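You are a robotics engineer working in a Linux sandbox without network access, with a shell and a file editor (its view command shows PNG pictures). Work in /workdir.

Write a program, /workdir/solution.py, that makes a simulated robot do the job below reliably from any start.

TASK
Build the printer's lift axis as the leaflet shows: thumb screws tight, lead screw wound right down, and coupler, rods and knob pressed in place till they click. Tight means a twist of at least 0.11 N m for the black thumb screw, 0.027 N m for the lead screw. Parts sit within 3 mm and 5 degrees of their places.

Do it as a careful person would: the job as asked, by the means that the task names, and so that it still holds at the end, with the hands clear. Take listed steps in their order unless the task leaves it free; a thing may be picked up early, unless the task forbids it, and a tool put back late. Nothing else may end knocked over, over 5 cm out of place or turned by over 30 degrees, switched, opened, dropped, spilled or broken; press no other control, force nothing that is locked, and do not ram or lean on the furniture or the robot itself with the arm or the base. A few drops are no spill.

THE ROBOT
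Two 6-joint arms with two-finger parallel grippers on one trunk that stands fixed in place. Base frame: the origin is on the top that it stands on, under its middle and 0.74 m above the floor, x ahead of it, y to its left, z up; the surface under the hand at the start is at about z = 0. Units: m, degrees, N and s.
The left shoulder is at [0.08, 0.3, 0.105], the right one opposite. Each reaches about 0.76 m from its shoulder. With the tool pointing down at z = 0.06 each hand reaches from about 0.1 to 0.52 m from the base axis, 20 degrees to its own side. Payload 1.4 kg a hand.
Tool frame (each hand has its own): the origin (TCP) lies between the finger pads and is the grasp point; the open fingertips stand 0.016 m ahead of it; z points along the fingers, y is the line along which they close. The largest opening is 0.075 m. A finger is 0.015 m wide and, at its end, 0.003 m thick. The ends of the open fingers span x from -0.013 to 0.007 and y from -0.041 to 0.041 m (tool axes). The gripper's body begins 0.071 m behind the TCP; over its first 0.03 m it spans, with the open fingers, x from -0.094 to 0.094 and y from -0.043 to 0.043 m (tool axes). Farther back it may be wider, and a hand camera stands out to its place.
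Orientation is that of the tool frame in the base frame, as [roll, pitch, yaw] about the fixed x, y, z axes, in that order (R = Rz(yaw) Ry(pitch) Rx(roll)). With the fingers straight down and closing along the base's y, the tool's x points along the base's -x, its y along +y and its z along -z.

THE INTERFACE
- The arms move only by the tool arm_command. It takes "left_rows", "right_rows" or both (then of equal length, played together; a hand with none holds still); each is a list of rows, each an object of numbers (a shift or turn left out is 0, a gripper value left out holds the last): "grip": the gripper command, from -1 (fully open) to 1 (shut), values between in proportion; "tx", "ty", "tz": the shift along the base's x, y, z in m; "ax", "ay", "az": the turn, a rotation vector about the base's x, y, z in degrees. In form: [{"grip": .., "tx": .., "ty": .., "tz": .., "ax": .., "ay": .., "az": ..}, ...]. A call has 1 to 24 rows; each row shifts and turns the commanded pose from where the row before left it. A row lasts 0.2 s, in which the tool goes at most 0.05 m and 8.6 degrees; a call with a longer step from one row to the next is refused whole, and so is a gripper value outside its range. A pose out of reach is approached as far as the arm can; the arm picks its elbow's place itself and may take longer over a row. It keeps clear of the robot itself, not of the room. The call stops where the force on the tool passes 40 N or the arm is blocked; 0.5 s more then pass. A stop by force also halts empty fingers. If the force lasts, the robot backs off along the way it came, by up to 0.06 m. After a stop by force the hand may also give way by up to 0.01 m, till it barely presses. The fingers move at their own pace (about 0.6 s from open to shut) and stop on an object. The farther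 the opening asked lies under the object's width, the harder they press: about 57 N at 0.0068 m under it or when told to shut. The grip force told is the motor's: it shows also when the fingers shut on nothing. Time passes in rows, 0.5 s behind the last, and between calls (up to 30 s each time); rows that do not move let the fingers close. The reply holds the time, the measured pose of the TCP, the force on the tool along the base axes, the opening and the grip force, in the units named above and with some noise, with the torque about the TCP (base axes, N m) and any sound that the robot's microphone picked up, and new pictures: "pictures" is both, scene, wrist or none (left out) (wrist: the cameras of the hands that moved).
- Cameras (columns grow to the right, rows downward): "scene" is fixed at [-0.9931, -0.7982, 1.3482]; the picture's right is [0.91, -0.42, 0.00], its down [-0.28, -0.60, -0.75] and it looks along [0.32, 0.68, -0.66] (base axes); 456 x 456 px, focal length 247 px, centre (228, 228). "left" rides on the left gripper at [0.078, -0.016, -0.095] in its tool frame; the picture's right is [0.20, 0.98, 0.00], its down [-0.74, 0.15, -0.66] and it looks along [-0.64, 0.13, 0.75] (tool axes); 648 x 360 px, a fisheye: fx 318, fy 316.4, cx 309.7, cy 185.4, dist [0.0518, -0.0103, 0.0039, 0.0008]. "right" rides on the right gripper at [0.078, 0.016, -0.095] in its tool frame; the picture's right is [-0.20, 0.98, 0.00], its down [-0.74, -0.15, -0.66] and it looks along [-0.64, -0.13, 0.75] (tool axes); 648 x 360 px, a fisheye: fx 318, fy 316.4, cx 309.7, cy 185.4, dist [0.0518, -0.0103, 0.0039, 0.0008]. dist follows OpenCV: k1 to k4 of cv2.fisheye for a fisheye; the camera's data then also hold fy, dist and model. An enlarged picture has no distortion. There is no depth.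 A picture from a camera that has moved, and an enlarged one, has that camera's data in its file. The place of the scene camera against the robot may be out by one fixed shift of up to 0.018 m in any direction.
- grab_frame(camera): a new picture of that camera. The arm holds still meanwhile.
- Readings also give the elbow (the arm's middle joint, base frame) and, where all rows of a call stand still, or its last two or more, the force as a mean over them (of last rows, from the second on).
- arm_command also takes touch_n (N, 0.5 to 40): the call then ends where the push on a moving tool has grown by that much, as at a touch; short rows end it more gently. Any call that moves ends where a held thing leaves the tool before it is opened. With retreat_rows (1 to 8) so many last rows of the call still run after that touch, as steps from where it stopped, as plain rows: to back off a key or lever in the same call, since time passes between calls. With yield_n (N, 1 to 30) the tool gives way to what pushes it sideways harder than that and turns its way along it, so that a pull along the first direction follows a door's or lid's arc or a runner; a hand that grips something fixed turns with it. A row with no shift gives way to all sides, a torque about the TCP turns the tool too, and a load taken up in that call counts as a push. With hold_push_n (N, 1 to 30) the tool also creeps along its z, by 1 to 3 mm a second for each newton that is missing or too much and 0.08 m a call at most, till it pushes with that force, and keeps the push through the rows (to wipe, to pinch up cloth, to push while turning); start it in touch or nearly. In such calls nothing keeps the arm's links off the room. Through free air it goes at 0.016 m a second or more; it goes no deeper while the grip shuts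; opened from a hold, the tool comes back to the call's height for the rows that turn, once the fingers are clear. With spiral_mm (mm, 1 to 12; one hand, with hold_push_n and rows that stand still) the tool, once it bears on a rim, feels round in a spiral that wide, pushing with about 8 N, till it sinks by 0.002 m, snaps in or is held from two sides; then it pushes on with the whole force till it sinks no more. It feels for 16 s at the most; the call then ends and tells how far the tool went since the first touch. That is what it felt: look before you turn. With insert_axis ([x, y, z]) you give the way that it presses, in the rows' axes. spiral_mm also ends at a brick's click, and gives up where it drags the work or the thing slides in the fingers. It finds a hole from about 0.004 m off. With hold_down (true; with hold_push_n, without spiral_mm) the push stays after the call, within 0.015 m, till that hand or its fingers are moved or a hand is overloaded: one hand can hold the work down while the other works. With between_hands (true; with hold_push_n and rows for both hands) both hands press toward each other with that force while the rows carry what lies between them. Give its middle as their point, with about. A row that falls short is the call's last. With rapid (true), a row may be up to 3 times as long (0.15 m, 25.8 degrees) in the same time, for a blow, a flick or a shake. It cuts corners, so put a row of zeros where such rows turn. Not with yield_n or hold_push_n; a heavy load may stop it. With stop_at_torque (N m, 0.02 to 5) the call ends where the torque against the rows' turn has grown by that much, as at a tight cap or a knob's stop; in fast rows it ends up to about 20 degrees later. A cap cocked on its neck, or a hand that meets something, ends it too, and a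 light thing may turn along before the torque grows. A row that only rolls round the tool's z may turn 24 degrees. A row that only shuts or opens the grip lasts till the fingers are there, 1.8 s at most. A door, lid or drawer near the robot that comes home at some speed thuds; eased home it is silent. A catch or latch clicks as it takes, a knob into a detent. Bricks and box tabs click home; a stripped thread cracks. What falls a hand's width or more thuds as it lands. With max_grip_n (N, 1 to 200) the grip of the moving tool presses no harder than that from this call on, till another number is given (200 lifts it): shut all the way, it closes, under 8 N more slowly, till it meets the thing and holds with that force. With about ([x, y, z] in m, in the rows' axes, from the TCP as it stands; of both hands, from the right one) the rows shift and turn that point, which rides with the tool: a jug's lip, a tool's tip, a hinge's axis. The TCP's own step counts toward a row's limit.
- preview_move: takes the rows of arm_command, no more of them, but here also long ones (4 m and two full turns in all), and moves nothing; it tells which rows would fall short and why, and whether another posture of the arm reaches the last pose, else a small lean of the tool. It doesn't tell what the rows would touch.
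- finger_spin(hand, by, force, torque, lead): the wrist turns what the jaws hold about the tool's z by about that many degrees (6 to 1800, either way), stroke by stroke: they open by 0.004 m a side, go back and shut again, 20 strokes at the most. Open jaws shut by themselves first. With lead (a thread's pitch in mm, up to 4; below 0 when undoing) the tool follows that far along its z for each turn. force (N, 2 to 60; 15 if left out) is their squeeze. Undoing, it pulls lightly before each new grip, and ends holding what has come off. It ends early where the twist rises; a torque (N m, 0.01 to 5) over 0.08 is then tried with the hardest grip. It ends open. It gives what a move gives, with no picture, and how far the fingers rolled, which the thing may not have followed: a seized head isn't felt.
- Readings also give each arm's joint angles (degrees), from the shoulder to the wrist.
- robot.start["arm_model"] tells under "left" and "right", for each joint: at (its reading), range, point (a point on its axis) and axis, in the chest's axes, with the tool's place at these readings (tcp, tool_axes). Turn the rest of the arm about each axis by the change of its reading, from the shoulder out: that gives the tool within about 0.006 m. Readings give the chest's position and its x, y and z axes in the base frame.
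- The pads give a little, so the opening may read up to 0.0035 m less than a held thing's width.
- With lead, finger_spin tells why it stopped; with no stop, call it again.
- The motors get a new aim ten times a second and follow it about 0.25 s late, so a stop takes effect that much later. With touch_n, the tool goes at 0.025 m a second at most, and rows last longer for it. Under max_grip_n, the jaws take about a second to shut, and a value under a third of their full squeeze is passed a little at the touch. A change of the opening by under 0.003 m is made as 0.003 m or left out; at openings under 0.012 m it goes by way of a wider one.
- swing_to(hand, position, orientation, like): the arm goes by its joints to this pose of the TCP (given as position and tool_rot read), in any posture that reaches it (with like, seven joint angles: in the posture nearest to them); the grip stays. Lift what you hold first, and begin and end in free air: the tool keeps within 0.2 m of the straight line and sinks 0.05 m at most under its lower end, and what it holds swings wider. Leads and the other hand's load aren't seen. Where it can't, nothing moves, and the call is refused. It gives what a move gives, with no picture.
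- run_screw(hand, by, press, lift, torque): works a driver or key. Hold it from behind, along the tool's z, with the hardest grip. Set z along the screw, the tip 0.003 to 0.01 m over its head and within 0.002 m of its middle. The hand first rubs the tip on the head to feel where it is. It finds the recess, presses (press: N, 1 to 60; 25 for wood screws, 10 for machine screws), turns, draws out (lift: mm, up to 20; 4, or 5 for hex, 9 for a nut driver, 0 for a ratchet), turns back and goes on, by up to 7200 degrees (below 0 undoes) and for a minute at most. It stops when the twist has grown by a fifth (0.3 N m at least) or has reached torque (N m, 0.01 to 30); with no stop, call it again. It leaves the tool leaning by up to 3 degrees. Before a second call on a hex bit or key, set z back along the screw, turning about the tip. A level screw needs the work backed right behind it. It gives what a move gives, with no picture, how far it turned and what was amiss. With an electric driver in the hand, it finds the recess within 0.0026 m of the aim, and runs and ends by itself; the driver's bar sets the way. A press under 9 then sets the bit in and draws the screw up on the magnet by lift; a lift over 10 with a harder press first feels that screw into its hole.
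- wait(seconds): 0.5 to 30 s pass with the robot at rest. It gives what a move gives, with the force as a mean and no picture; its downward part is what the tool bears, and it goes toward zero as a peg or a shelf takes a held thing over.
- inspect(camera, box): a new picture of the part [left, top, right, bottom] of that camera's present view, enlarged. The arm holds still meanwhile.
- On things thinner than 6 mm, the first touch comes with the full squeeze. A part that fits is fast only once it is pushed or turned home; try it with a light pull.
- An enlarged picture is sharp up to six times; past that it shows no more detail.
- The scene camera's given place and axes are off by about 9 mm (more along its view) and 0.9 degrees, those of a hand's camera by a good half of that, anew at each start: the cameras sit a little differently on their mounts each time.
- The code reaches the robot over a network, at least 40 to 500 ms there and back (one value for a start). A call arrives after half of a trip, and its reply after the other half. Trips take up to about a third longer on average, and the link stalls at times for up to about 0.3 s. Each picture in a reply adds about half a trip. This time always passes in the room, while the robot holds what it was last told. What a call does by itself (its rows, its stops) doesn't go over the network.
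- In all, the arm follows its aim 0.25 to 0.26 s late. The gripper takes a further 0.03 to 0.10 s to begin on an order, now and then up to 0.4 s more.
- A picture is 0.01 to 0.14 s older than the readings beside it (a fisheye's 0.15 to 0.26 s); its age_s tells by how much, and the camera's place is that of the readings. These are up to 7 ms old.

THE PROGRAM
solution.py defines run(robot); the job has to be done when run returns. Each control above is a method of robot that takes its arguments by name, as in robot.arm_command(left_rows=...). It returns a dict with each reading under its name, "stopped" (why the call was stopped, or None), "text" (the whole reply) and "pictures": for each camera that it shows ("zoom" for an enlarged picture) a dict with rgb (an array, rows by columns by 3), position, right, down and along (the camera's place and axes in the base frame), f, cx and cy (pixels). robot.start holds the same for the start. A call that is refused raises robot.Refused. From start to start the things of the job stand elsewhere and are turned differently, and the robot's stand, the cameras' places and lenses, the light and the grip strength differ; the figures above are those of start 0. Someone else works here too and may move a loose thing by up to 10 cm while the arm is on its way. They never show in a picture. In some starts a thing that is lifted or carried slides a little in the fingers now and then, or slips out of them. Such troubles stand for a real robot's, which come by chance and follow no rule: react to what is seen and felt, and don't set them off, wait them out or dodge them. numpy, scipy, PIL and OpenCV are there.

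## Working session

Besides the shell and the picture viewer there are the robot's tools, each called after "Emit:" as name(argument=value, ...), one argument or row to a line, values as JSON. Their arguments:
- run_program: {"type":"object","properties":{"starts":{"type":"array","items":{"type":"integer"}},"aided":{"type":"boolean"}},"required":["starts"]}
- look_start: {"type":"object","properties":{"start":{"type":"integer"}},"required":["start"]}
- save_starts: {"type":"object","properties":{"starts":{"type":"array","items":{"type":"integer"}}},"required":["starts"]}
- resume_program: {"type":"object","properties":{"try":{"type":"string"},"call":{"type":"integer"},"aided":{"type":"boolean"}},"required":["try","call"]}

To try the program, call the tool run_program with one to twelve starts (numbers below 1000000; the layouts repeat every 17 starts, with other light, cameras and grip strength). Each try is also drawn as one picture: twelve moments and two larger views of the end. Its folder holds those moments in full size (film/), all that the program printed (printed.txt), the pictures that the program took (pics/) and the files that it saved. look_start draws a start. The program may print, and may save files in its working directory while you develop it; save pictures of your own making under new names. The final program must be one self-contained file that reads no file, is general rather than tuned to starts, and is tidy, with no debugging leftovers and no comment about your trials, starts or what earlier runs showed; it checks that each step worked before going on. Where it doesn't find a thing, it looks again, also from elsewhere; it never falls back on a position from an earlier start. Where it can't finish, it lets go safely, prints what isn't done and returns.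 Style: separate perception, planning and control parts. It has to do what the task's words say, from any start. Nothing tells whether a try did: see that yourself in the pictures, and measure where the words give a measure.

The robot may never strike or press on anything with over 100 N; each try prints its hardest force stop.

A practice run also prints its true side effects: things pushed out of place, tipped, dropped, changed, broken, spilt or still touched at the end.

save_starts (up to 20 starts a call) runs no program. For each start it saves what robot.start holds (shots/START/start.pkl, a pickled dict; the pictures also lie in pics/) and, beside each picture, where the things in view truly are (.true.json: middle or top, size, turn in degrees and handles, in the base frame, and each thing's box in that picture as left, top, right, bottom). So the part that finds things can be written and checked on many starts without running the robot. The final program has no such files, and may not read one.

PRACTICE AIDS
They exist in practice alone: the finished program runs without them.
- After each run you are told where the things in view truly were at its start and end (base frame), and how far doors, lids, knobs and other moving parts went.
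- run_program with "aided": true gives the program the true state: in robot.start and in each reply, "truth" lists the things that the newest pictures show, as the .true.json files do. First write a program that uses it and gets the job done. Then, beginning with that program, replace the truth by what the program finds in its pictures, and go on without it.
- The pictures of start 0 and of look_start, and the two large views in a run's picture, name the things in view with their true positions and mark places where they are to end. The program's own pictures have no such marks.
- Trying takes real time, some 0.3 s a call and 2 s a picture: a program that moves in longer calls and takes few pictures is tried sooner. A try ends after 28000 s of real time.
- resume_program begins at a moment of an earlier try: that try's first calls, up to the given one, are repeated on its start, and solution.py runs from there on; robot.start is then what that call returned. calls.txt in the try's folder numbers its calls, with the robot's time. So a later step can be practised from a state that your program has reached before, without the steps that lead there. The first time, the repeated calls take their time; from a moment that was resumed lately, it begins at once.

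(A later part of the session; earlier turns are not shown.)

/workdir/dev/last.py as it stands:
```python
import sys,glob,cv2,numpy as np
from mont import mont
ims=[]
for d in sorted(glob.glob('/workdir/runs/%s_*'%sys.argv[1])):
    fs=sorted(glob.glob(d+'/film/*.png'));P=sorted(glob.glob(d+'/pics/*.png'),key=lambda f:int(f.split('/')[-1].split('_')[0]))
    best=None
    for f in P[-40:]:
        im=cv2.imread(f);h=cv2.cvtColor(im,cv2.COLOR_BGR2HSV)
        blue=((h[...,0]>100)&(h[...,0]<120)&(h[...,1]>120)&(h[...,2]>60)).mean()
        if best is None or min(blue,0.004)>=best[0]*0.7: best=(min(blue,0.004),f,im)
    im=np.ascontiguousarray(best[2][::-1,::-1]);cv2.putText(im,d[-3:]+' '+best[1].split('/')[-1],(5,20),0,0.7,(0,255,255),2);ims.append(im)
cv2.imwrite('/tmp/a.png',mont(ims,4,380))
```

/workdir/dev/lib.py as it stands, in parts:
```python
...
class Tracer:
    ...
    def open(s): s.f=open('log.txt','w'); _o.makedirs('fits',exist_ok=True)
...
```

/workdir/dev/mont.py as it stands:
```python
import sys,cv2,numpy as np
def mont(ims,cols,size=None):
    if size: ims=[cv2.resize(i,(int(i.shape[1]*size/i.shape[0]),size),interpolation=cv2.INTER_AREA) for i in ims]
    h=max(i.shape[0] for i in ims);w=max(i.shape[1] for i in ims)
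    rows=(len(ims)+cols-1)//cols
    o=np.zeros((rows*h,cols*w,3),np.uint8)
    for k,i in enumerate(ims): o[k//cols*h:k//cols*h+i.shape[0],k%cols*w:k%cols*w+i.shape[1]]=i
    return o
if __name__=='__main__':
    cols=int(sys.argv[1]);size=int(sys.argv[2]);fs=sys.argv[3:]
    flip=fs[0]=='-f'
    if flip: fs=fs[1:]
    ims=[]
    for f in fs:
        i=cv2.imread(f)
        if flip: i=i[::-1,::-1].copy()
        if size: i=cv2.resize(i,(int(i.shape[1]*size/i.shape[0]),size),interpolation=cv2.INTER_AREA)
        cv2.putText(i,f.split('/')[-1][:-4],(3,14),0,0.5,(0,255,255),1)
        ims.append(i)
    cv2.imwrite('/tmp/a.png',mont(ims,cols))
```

View /tmp/a.png

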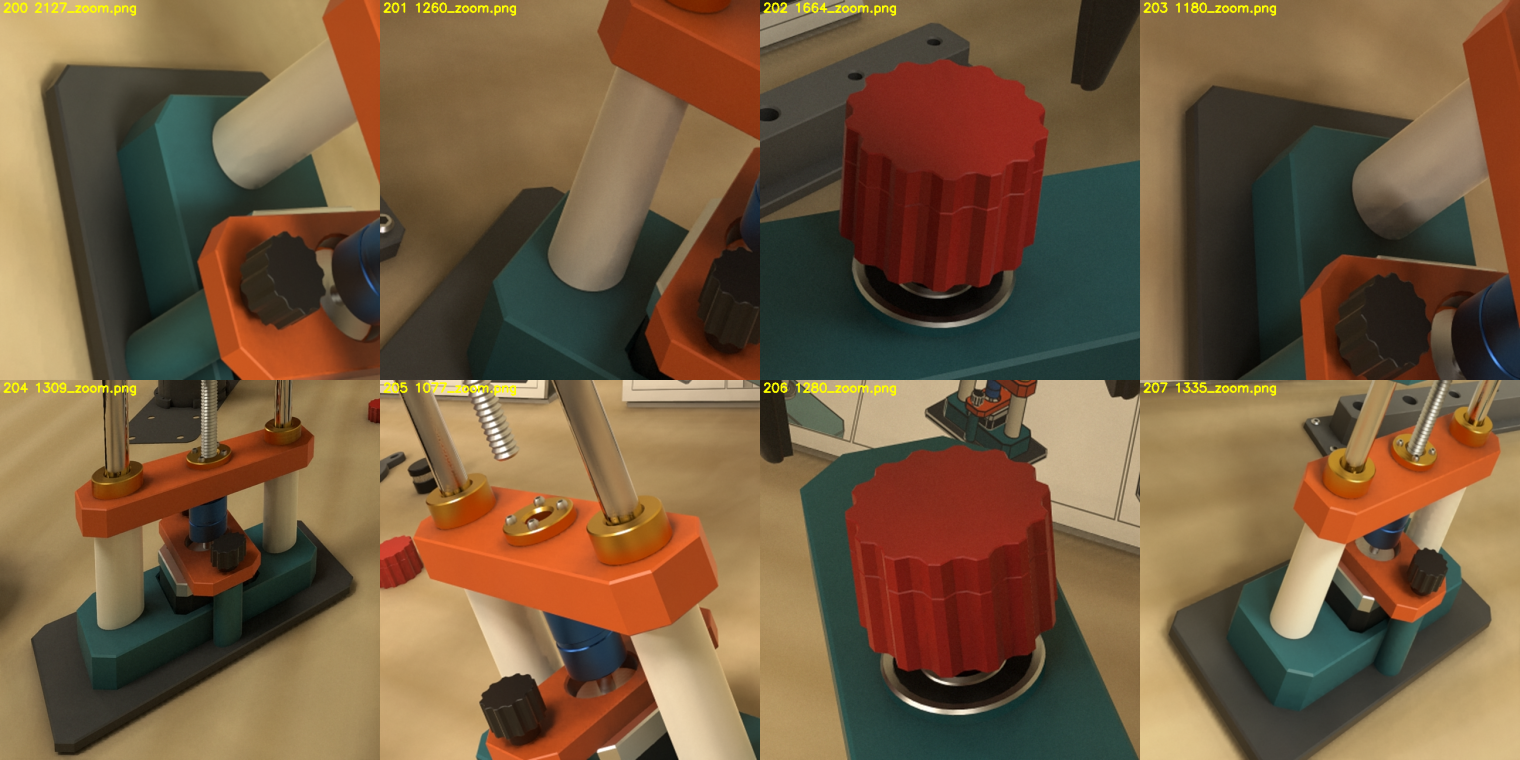

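Emit:
run_program(
  starts=[208,209,210,211],
)

```text
start 208: the program ran to its end; ended at 2279 s after 1256 calls; force stops 0; side effects: none; picture: runs/092_start208/film.png
truly, at the start (base frame, m): axis foot middle [0.255, 0.019, 0.023], turned -4.0 degrees; lift motor middle [0.376, 0.099, 0.03], turned 2.0 degrees; motor strap middle [0.3, 0.17, 0.004], turned -71.0 degrees; stop sleeve middle [0.265, -0.079, 0.03], turned 115.0 degrees; brass bushing middle [0.27, -0.143, 0.012], turned 23.0 degrees; lift carriage middle [0.164, -0.142, 0.01], turned 51.0 degrees; top block middle [0.259, -0.244, 0.009], turned -92.0 degrees; black thumb screw middle [0.325, -0.248, 0.006], turned 180.0 degrees; guide rod middle [0.362, -0.086, 0.09], turned 90.0 degrees; black thumb screw middle [0.444, -0.27, 0.009], turned -124.0 degrees; guide rod middle [0.362, -0.128, 0.09], turned 90.0 degrees; lead screw middle [0.362, -0.17, 0.073], turned 90.0 degrees; jog knob middle [0.346, 0.254, 0.009], turned 24.0 degrees; filament drive wheel middle [0.33, 0.422, 0.009], turned 90.0 degrees; output bearing middle [0.267, 0.422, 0.004], turned 90.0 degrees; gearbox cover middle [0.324, 0.509, 0.007], turned -100.0 degrees
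truly, at the end (base frame, m): axis foot middle [0.255, 0.018, 0.023], turned -3.0 degrees; motor strap middle [0.255, 0.018, 0.05], turned 177.0 degrees; stop sleeve middle [0.297, 0.015, 0.058], turned -5.0 degrees; brass bushing middle [0.297, 0.016, 0.101], turned 35.0 degrees; stop sleeve middle [0.212, 0.02, 0.058], turned 40.0 degrees; brass bushing middle [0.213, 0.02, 0.101], turned 115.0 degrees; lift carriage middle [0.255, 0.018, 0.098], turned 177.0 degrees; top block middle [0.255, 0.018, 0.175], turned -3.0 degrees; shaft coupler middle [0.255, 0.018, 0.069], turned 102.0 degrees; lead screw middle [0.255, 0.018, 0.138], turned 118.0 degrees; jog knob middle [0.255, 0.018, 0.202], turned -9.0 degrees; output carrier middle [0.197, 0.435, 0.018], turned -105.0 degrees; ring gear middle [0.214, 0.526, 0.015], turned -82.0 degrees; filament drive wheel middle [0.33, 0.422, 0.009], turned 90.0 degrees; gearbox cover middle [0.324, 0.509, 0.007], turned -100.0 degrees; planet carrier middle [0.197, 0.765, 0.014], turned -70.0 degrees
The lift axis is built.

start 209: the program ran to its end; ended at 2235 s after 1274 calls; force stops 0; side effects: none; picture: runs/092_start209/film.png
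truly, at the start (base frame, m): axis foot middle [0.305, -0.155, 0.023], turned -96.0 degrees; lift motor middle [0.092, 0.104, 0.03], turned -2.0 degrees; stop sleeve middle [0.313, 0.144, 0.03], turned -166.0 degrees; brass bushing middle [0.358, 0.012, 0.012], turned 89.0 degrees; stop sleeve middle [0.184, -0.199, 0.03], turned -163.0 degrees; brass bushing middle [0.44, 0.045, 0.012], turned -135.0 degrees; lift carriage middle [0.221, -0.311, 0.01], turned -22.0 degrees; top block middle [0.343, -0.425, 0.009], turned 104.0 degrees; black thumb screw middle [0.461, -0.387, 0.009], turned -100.0 degrees; black thumb screw middle [0.413, -0.494, 0.009], turned 122.0 degrees; guide rod middle [0.412, -0.278, 0.09], turned 90.0 degrees; shaft coupler middle [0.448, -0.062, 0.01], turned -113.0 degrees; lead screw middle [0.412, -0.32, 0.073], turned 90.0 degrees; jog knob middle [0.288, 0.017, 0.009], turned -113.0 degrees; filament drive wheel middle [0.38, 0.272, 0.009], turned 90.0 degrees; gearbox cover middle [0.374, 0.359, 0.007], turned -100.0 degrees
truly, at the end (base frame, m): axis foot middle [0.305, -0.156, 0.023], turned -95.0 degrees; lift motor middle [0.306, -0.156, 0.038], turned -5.0 degrees; motor strap middle [0.305, -0.156, 0.05], turned -95.0 degrees; stop sleeve middle [0.308, -0.114, 0.058], turned 55.0 degrees; stop sleeve middle [0.302, -0.198, 0.058], turned -33.0 degrees; brass bushing middle [0.308, -0.114, 0.101], turned -150.0 degrees; lift carriage middle [0.305, -0.156, 0.098], turned 85.0 degrees; top block middle [0.305, -0.156, 0.175], turned -95.0 degrees; lead screw middle [0.305, -0.156, 0.138], turned 116.0 degrees; jog knob middle [0.305, -0.156, 0.202], turned -133.0 degrees; ring gear middle [0.264, 0.376, 0.015], turned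 -82.0 degrees; gearbox cover middle [0.374, 0.359, 0.007], turned -100.0 degrees; planet carrier middle [0.247, 0.615, 0.014], turned -70.0 degrees; output bearing middle [0.317, 0.272, 0.004], turned 90.0 degrees; filament drive wheel middle [0.38, 0.272, 0.009], turned 90.0 degrees; leaflet middle [0.591, 0.5, 0.133], turned -90.0 degrees
The lift axis is built.

start 210: the program ran to its end; ended at 2412 s after 1594 calls; force stops 0; side effects: none; picture: runs/092_start210/film.png
truly, at the start (base frame, m): axis foot middle [0.184, -0.09, 0.023], turned -54.0 degrees; lift motor middle [0.296, 0.273, 0.03], turned 99.0 degrees; motor strap middle [0.245, 0.173, 0.004], turned -118.0 degrees; brass bushing middle [0.336, 0.169, 0.012], turned 111.0 degrees; stop sleeve middle [0.406, 0.104, 0.03], turned -149.0 degrees; lift carriage middle [0.279, -0.312, 0.01], turned -80.0 degrees; top block middle [0.333, -0.078, 0.009], turned 45.0 degrees; black thumb screw middle [0.517, -0.298, 0.009], turned 153.0 degrees; guide rod middle [0.412, -0.136, 0.09], turned 90.0 degrees; black thumb screw middle [0.424, -0.344, 0.009], turned 10.0 degrees; guide rod middle [0.412, -0.178, 0.09], turned 90.0 degrees; shaft coupler middle [0.303, 0.078, 0.01], turned -147.0 degrees; lead screw middle [0.412, -0.22, 0.073], turned 90.0 degrees; jog knob middle [0.413, 0.221, 0.009], turned 113.0 degrees; filament drive wheel middle [0.38, 0.372, 0.009], turned 90.0 degrees; output bearing middle [0.317, 0.372, 0.004], turned 90.0 degrees
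truly, at the end (base frame, m): axis foot middle [0.183, -0.089, 0.023], turned -56.0 degrees; lift motor middle [0.183, -0.089, 0.038], turned -56.0 degrees; stop sleeve middle [0.207, -0.124, 0.058], turned -8.0 degrees; brass bushing middle [0.207, -0.124, 0.101], turned 113.0 degrees; lift carriage middle [0.183, -0.089, 0.098], turned 124.0 degrees; top block middle [0.183, -0.089, 0.175], turned 124.0 degrees; shaft coupler middle [0.183, -0.089, 0.069], turned 134.0 degrees; lead screw middle [0.183, -0.089, 0.138], turned 139.0 degrees; jog knob middle [0.183, -0.089, 0.202], turned 57.0 degrees; ring gear middle [0.264, 0.476, 0.015], turned -82.0 degrees; output bearing middle [0.317, 0.372, 0.004], turned 90.0 degrees; gearbox cover middle [0.374, 0.459, 0.007], turned -100.0 degrees; filament drive wheel middle [0.38, 0.372, 0.009], turned 90.0 degrees; planet carrier middle [0.247, 0.715, 0.014], turned -70.0 degrees; leaflet middle [0.591, 0.6, 0.133], turned -90.0 degrees
The lift axis is built.

start 211: the program ran to its end; ended at 2207 s after 1290 calls; force stops 0; side effects: none; picture: runs/092_start211/film.png
truly, at the start (base frame, m): axis foot middle [0.175, -0.089, 0.023], turned -66.0 degrees; lift motor middle [0.435, -0.056, 0.03], turned 20.0 degrees; motor strap middle [0.376, 0.054, 0.004], turned -66.0 degrees; stop sleeve middle [0.303, 0.121, 0.03], turned -1.0 degrees; brass bushing middle [0.263, 0.204, 0.012], turned -53.0 degrees; lift carriage middle [0.25, -0.268, 0.01], turned 167.0 degrees; top block middle [0.321, -0.128, 0.009], turned 97.0 degrees; black thumb screw middle [0.383, -0.291, 0.009], turned -85.0 degrees; guide rod middle [0.412, -0.186, 0.09], turned 90.0 degrees; black thumb screw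 middle [0.489, -0.371, 0.009], turned 136.0 degrees; guide rod middle [0.412, -0.225, 0.09], turned 90.0 degrees; lead screw middle [0.412, -0.273, 0.073], turned 91.0 degrees; filament drive wheel middle [0.38, 0.322, 0.009], turned 90.0 degrees; output bearing middle [0.317, 0.322, 0.004], turned 90.0 degrees; gearbox cover middle [0.374, 0.409, 0.007], turned -100.0 degrees; output carrier middle [0.247, 0.335, 0.018], turned -105.0 degrees
truly, at the end (base frame, m): axis foot middle [0.176, -0.089, 0.023], turned -66.0 degrees; motor strap middle [0.176, -0.089, 0.05], turned -66.0 degrees; stop sleeve middle [0.194, -0.127, 0.058], turned -7.0 degrees; brass bushing middle [0.159, -0.051, 0.101], turned -51.0 degrees; lift carriage middle [0.176, -0.089, 0.098], turned -65.0 degrees; top block middle [0.176, -0.089, 0.175], turned 114.0 degrees; shaft coupler middle [0.176, -0.089, 0.069], turned -66.0 degrees; lead screw middle [0.176, -0.089, 0.138], turned 176.0 degrees; jog knob middle [0.176, -0.089, 0.202], turned -81.0 degrees; ring gear middle [0.264, 0.426, 0.015], turned -82.0 degrees; output bearing middle [0.317, 0.322, 0.004], turned 90.0 degrees; gearbox cover middle [0.374, 0.409, 0.007], turned -100.0 degrees; filament drive wheel middle [0.38, 0.322, 0.009], turned 90.0 degrees; planet carrier middle [0.247, 0.665, 0.014], turned -70.0 degrees; leaflet middle [0.591, 0.55, 0.133], turned -90.0 degrees
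The lift axis is built.
```

```bash
cd /workdir/dev; cmp ../solution.py built_091.py && cmp ../solution.py ../runs/092_start211/solution.py && cmp ../solution.py ../runs/091_start200/solution.py && echo same; grep -n "TRACE\|open(\|pickle\|truth\|imwrite\|imread" ../solution.py | head; grep -n "^import\|^from\|print(" ../solution.py; grep -n -i "start [0-9]\|trial\|layout\|debug" ../solution.py | head; python3 last.py 092; cat why.py; for d in ../runs/09[12]_*; do echo "$d: $(cat $d/printed.txt | tr '\n' ' ' | cut -c1-100)"; done
```

```text
same
6:import copy
7:import functools
8:import itertools
10:import cv2
11:import numpy as np
12:from numpy.lib.stride_tricks import sliding_window_view
13:from scipy.ndimage import distance_transform_edt, map_coordinates, maximum_filter
14:from scipy.sparse.csgraph import dijkstra
15:from scipy.spatial import ConvexHull
16:from scipy.spatial.distance import cdist
17:from scipy.spatial.transform import Rotation
3574:            print('The lift axis is built.')
3576:            print(f'Stopped, as {mishap}. Not done:', ', '.join(step[0] for step in self.steps))
3646:                print(f'The {hand} hand is not clear, as {mishap}.')
1251:        trials = []
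1254:            fit = self.trial(hand, name, view, outline_at, from_twist(axes @ (np.sqrt(np.abs(sizes)) * draw)), doubt / 4)
1255:            trials.append((fit.merit(), inverse(pose) @ fit.pose, hand))
1256:        return views, sorted(trials, key=lambda trial: -trial[0])
1267:        views, trials = self.guesses(hands, name, doubt)
1268:        for merit, change, first in trials[:3]:
1287:        views, trials = self.guesses(hands, name, doubts[1])
1289:            for _, change, _ in [trial for trial in trials if trial[2] == hand][:3]:
1317:        fits = [self.trial(hand, name, view, outline_at, shift(z=-drop), doubt_at(drop), 0.0) for drop in drops]
1323:        fits = [self.trial(hand, name, view, outline_at, np.eye(4), spread(0.1, 0.1), 0.0) for hand, view, outline_at in views]
from exp import *
def why(sp,q):
    """the limiting term of Space.clearance for one posture"""
    centres,radii=arm_balls(sp.belief.links(sp.hand,q[None]),sp.on_tool);c=centres[0];count=len(sp.on_tool);nf=len(sp.fingers)
    nm=lambda i:'finger%d'%i if i<nf else 'hand%d'%(i-nf) if i<count else 'arm%d'%(i-count)
    moving=np.r_[:count,count+BELOW_ELBOW:len(radii)];o=[((c[moving,2]-radii[moving]).min(),'table')]
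    for k,B in enumerate(sp.blocks):
        d=B.distance(c[moving])-radii[moving];o.append((d.min(),'%s-%s'%(nm(moving[d.argmin()]),'clutter' if isinstance(B,Clutter) else 'trunk%d'%TRUNK.index(B) if B in TRUNK else 'B%s'%(B.pose[:3,3]*1e3).round().astype(int).tolist())))
    o.append((wrist_reach(q)-0.055,'wrist'));co=np.r_[:nf:5,nf:count];own=count+np.arange(BELOW_ELBOW)
    a=cdist(c[co],c[own])-radii[co,None]-radii[own];i,j=np.unravel_index(a.argmin(),a.shape);o.append((a.min(),'self %s-%s'%(nm(co[i]),nm(own[j]))))
    return [(round(g*1e3,1),n) for g,n in sorted(o)[:2]]
../runs/091_start200: The lift axis is built. 
../runs/091_start201: The lift axis is built. 
../runs/091_start202: The lift axis is built. 
../runs/091_start203: The lift axis is built. 
../runs/091_start204: The lift axis is built. 
../runs/091_start205: The lift axis is built. 
../runs/091_start206: The lift axis is built. 
../runs/091_start207: The lift axis is built. 
../runs/092_start208: The lift axis is built. 
../runs/092_start209: The lift axis is built. 
../runs/092_start210: The lift axis is built. 
../runs/092_start211: The lift axis is built. 
```

View /tmp/a.png

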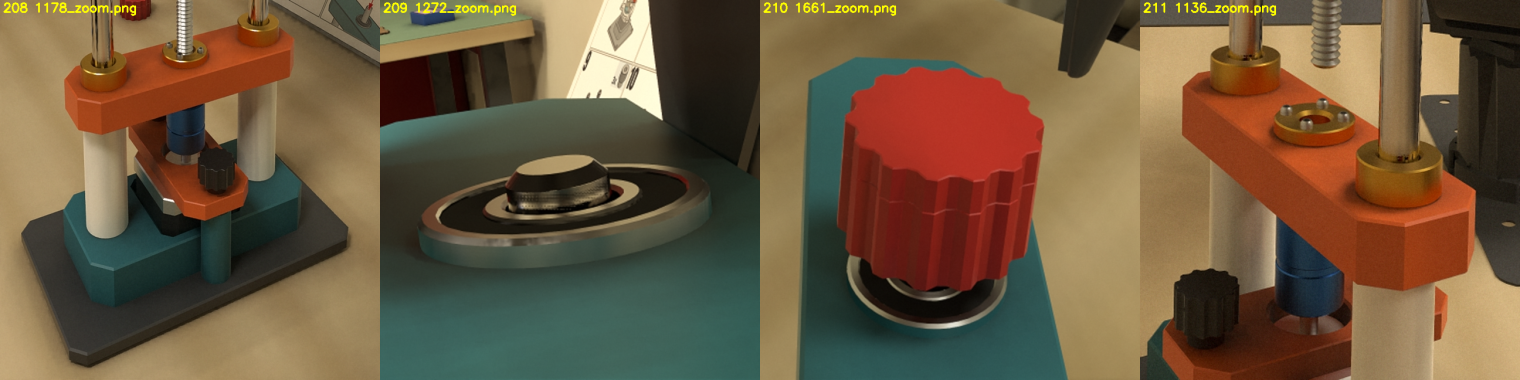

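```bash
cd /workdir/dev; cat > t3.py <<'E'
import glob,cv2,numpy as np,json,os
from mont import mont
ims=[]
for d in sorted(glob.glob('/workdir/runs/09[12]_*')):
    L=[l.split() for l in open(d+'/calls.txt') if l[0].isdigit()]
    sw=[i for i,l in enumerate(L) if l[3]=='swing_to'][:-4]
    ev=[i for i in sw if i-1 not in sw]
    print(d[-3:],len(ev),[(int(L[i][0]),int(float(L[i][1]))) for i in ev])
    if d[-3:] in('200','202','210'):
        P=sorted(glob.glob(d+'/pics/*_zoom.png'),key=lambda f:int(f.split('/')[-1].split('_')[0]))
        ins=[i for i,l in enumerate(L) if l[3]=='inspect']
        print('   ',len(P),len(ins))
        for i in ev:
            k=min(max(np.searchsorted(ins,i)-1,0),len(P)-1)
            im=np.ascontiguousarray(cv2.resize(cv2.imread(P[k]),(380,380))[::-1,::-1]);cv2.putText(im,'%s c%s'%(d[-3:],L[i][0]),(5,30),0,1.0,(0,255,255),2);ims.append(im)
cv2.imwrite('/tmp/a.png',mont(ims,7,220))
E
timeout 60 python3 t3.py
```

```text
200 11 [(324, 644), (979, 1846), (1028, 1941), (1049, 1985), (1069, 2035), (1150, 2206), (1175, 2238), (1678, 3025), (1822, 3207), (1959, 3383), (1986, 3425)]
    446 446
201 4 [(134, 269), (265, 557), (267, 560), (879, 1750)]
202 19 [(254, 434), (256, 437), (275, 459), (277, 461), (286, 471), (288, 474), (336, 549), (379, 628), (381, 631), (453, 743), (455, 746), (929, 1605), (931, 1608), (969, 1649), (971, 1651), (1034, 1738), (1036, 1741), (1064, 1794), (1068, 1799)]
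    403 403
203 0 []
204 1 [(1035, 1631)]
205 2 [(253, 399), (746, 1283)]
206 6 [(594, 1209), (596, 1211), (616, 1242), (618, 1245), (631, 1261), (633, 1264)]
207 1 [(271, 478)]
208 2 [(816, 1550), (818, 1552)]
209 1 [(309, 562)]
210 2 [(1417, 2202), (1419, 2204)]
    320 320
211 2 [(250, 442), (252, 445)]
```

View /tmp/a.png

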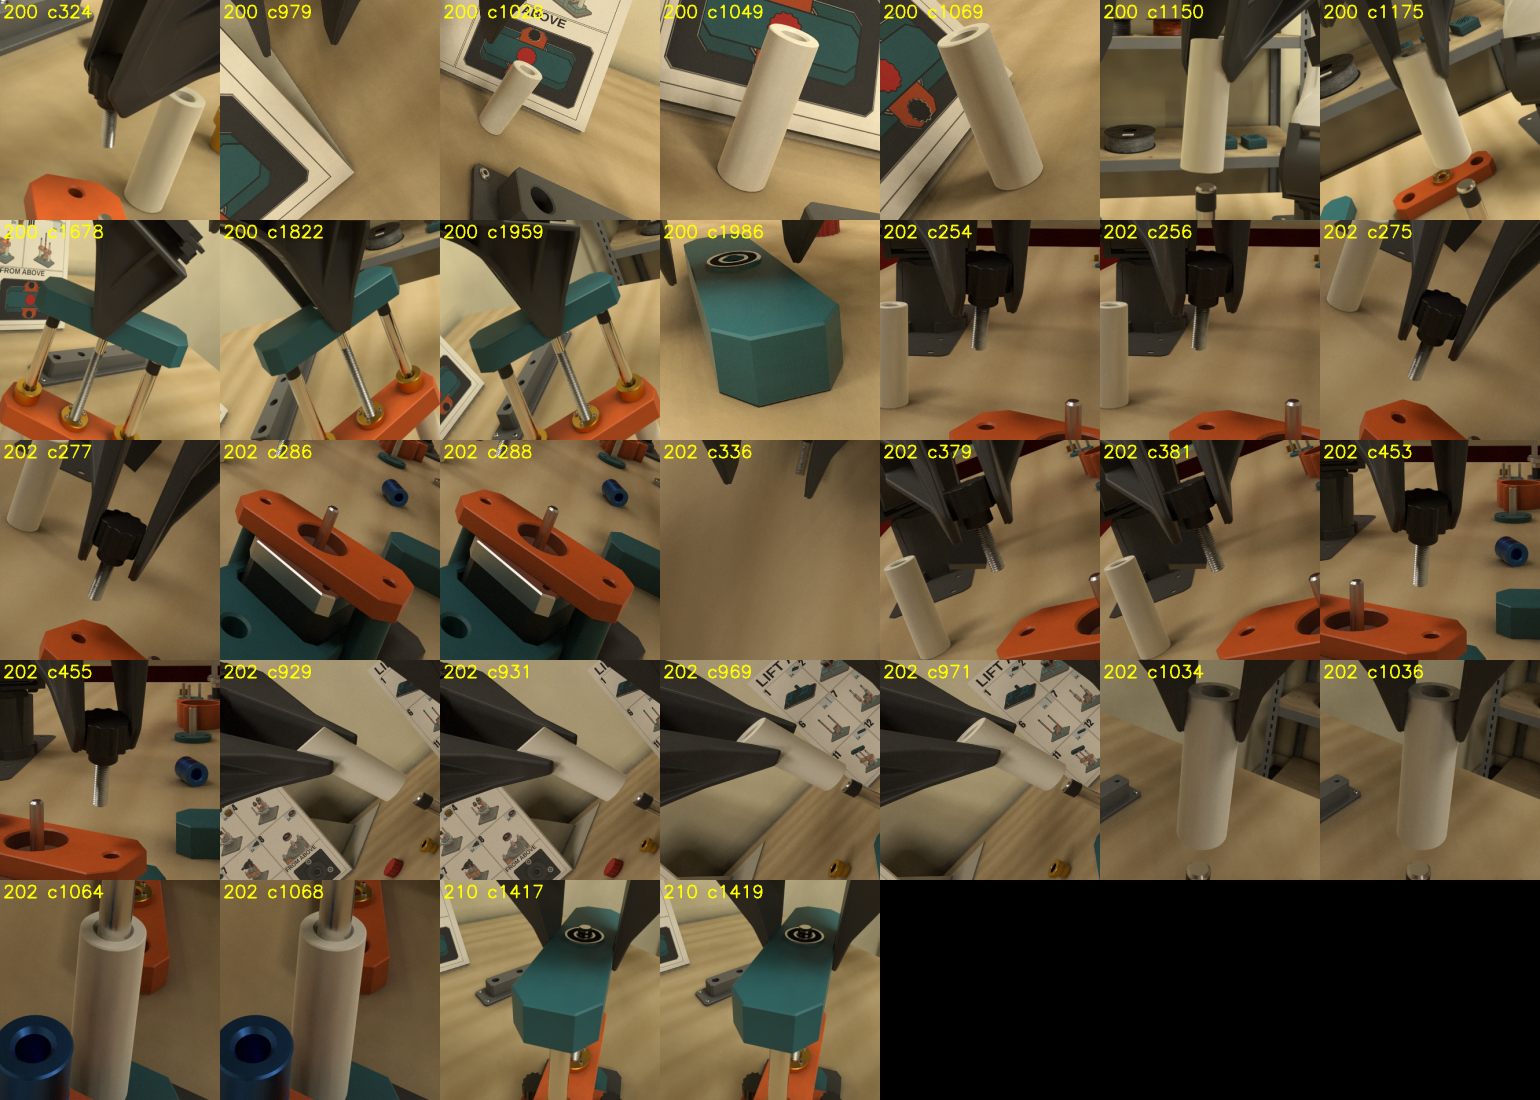

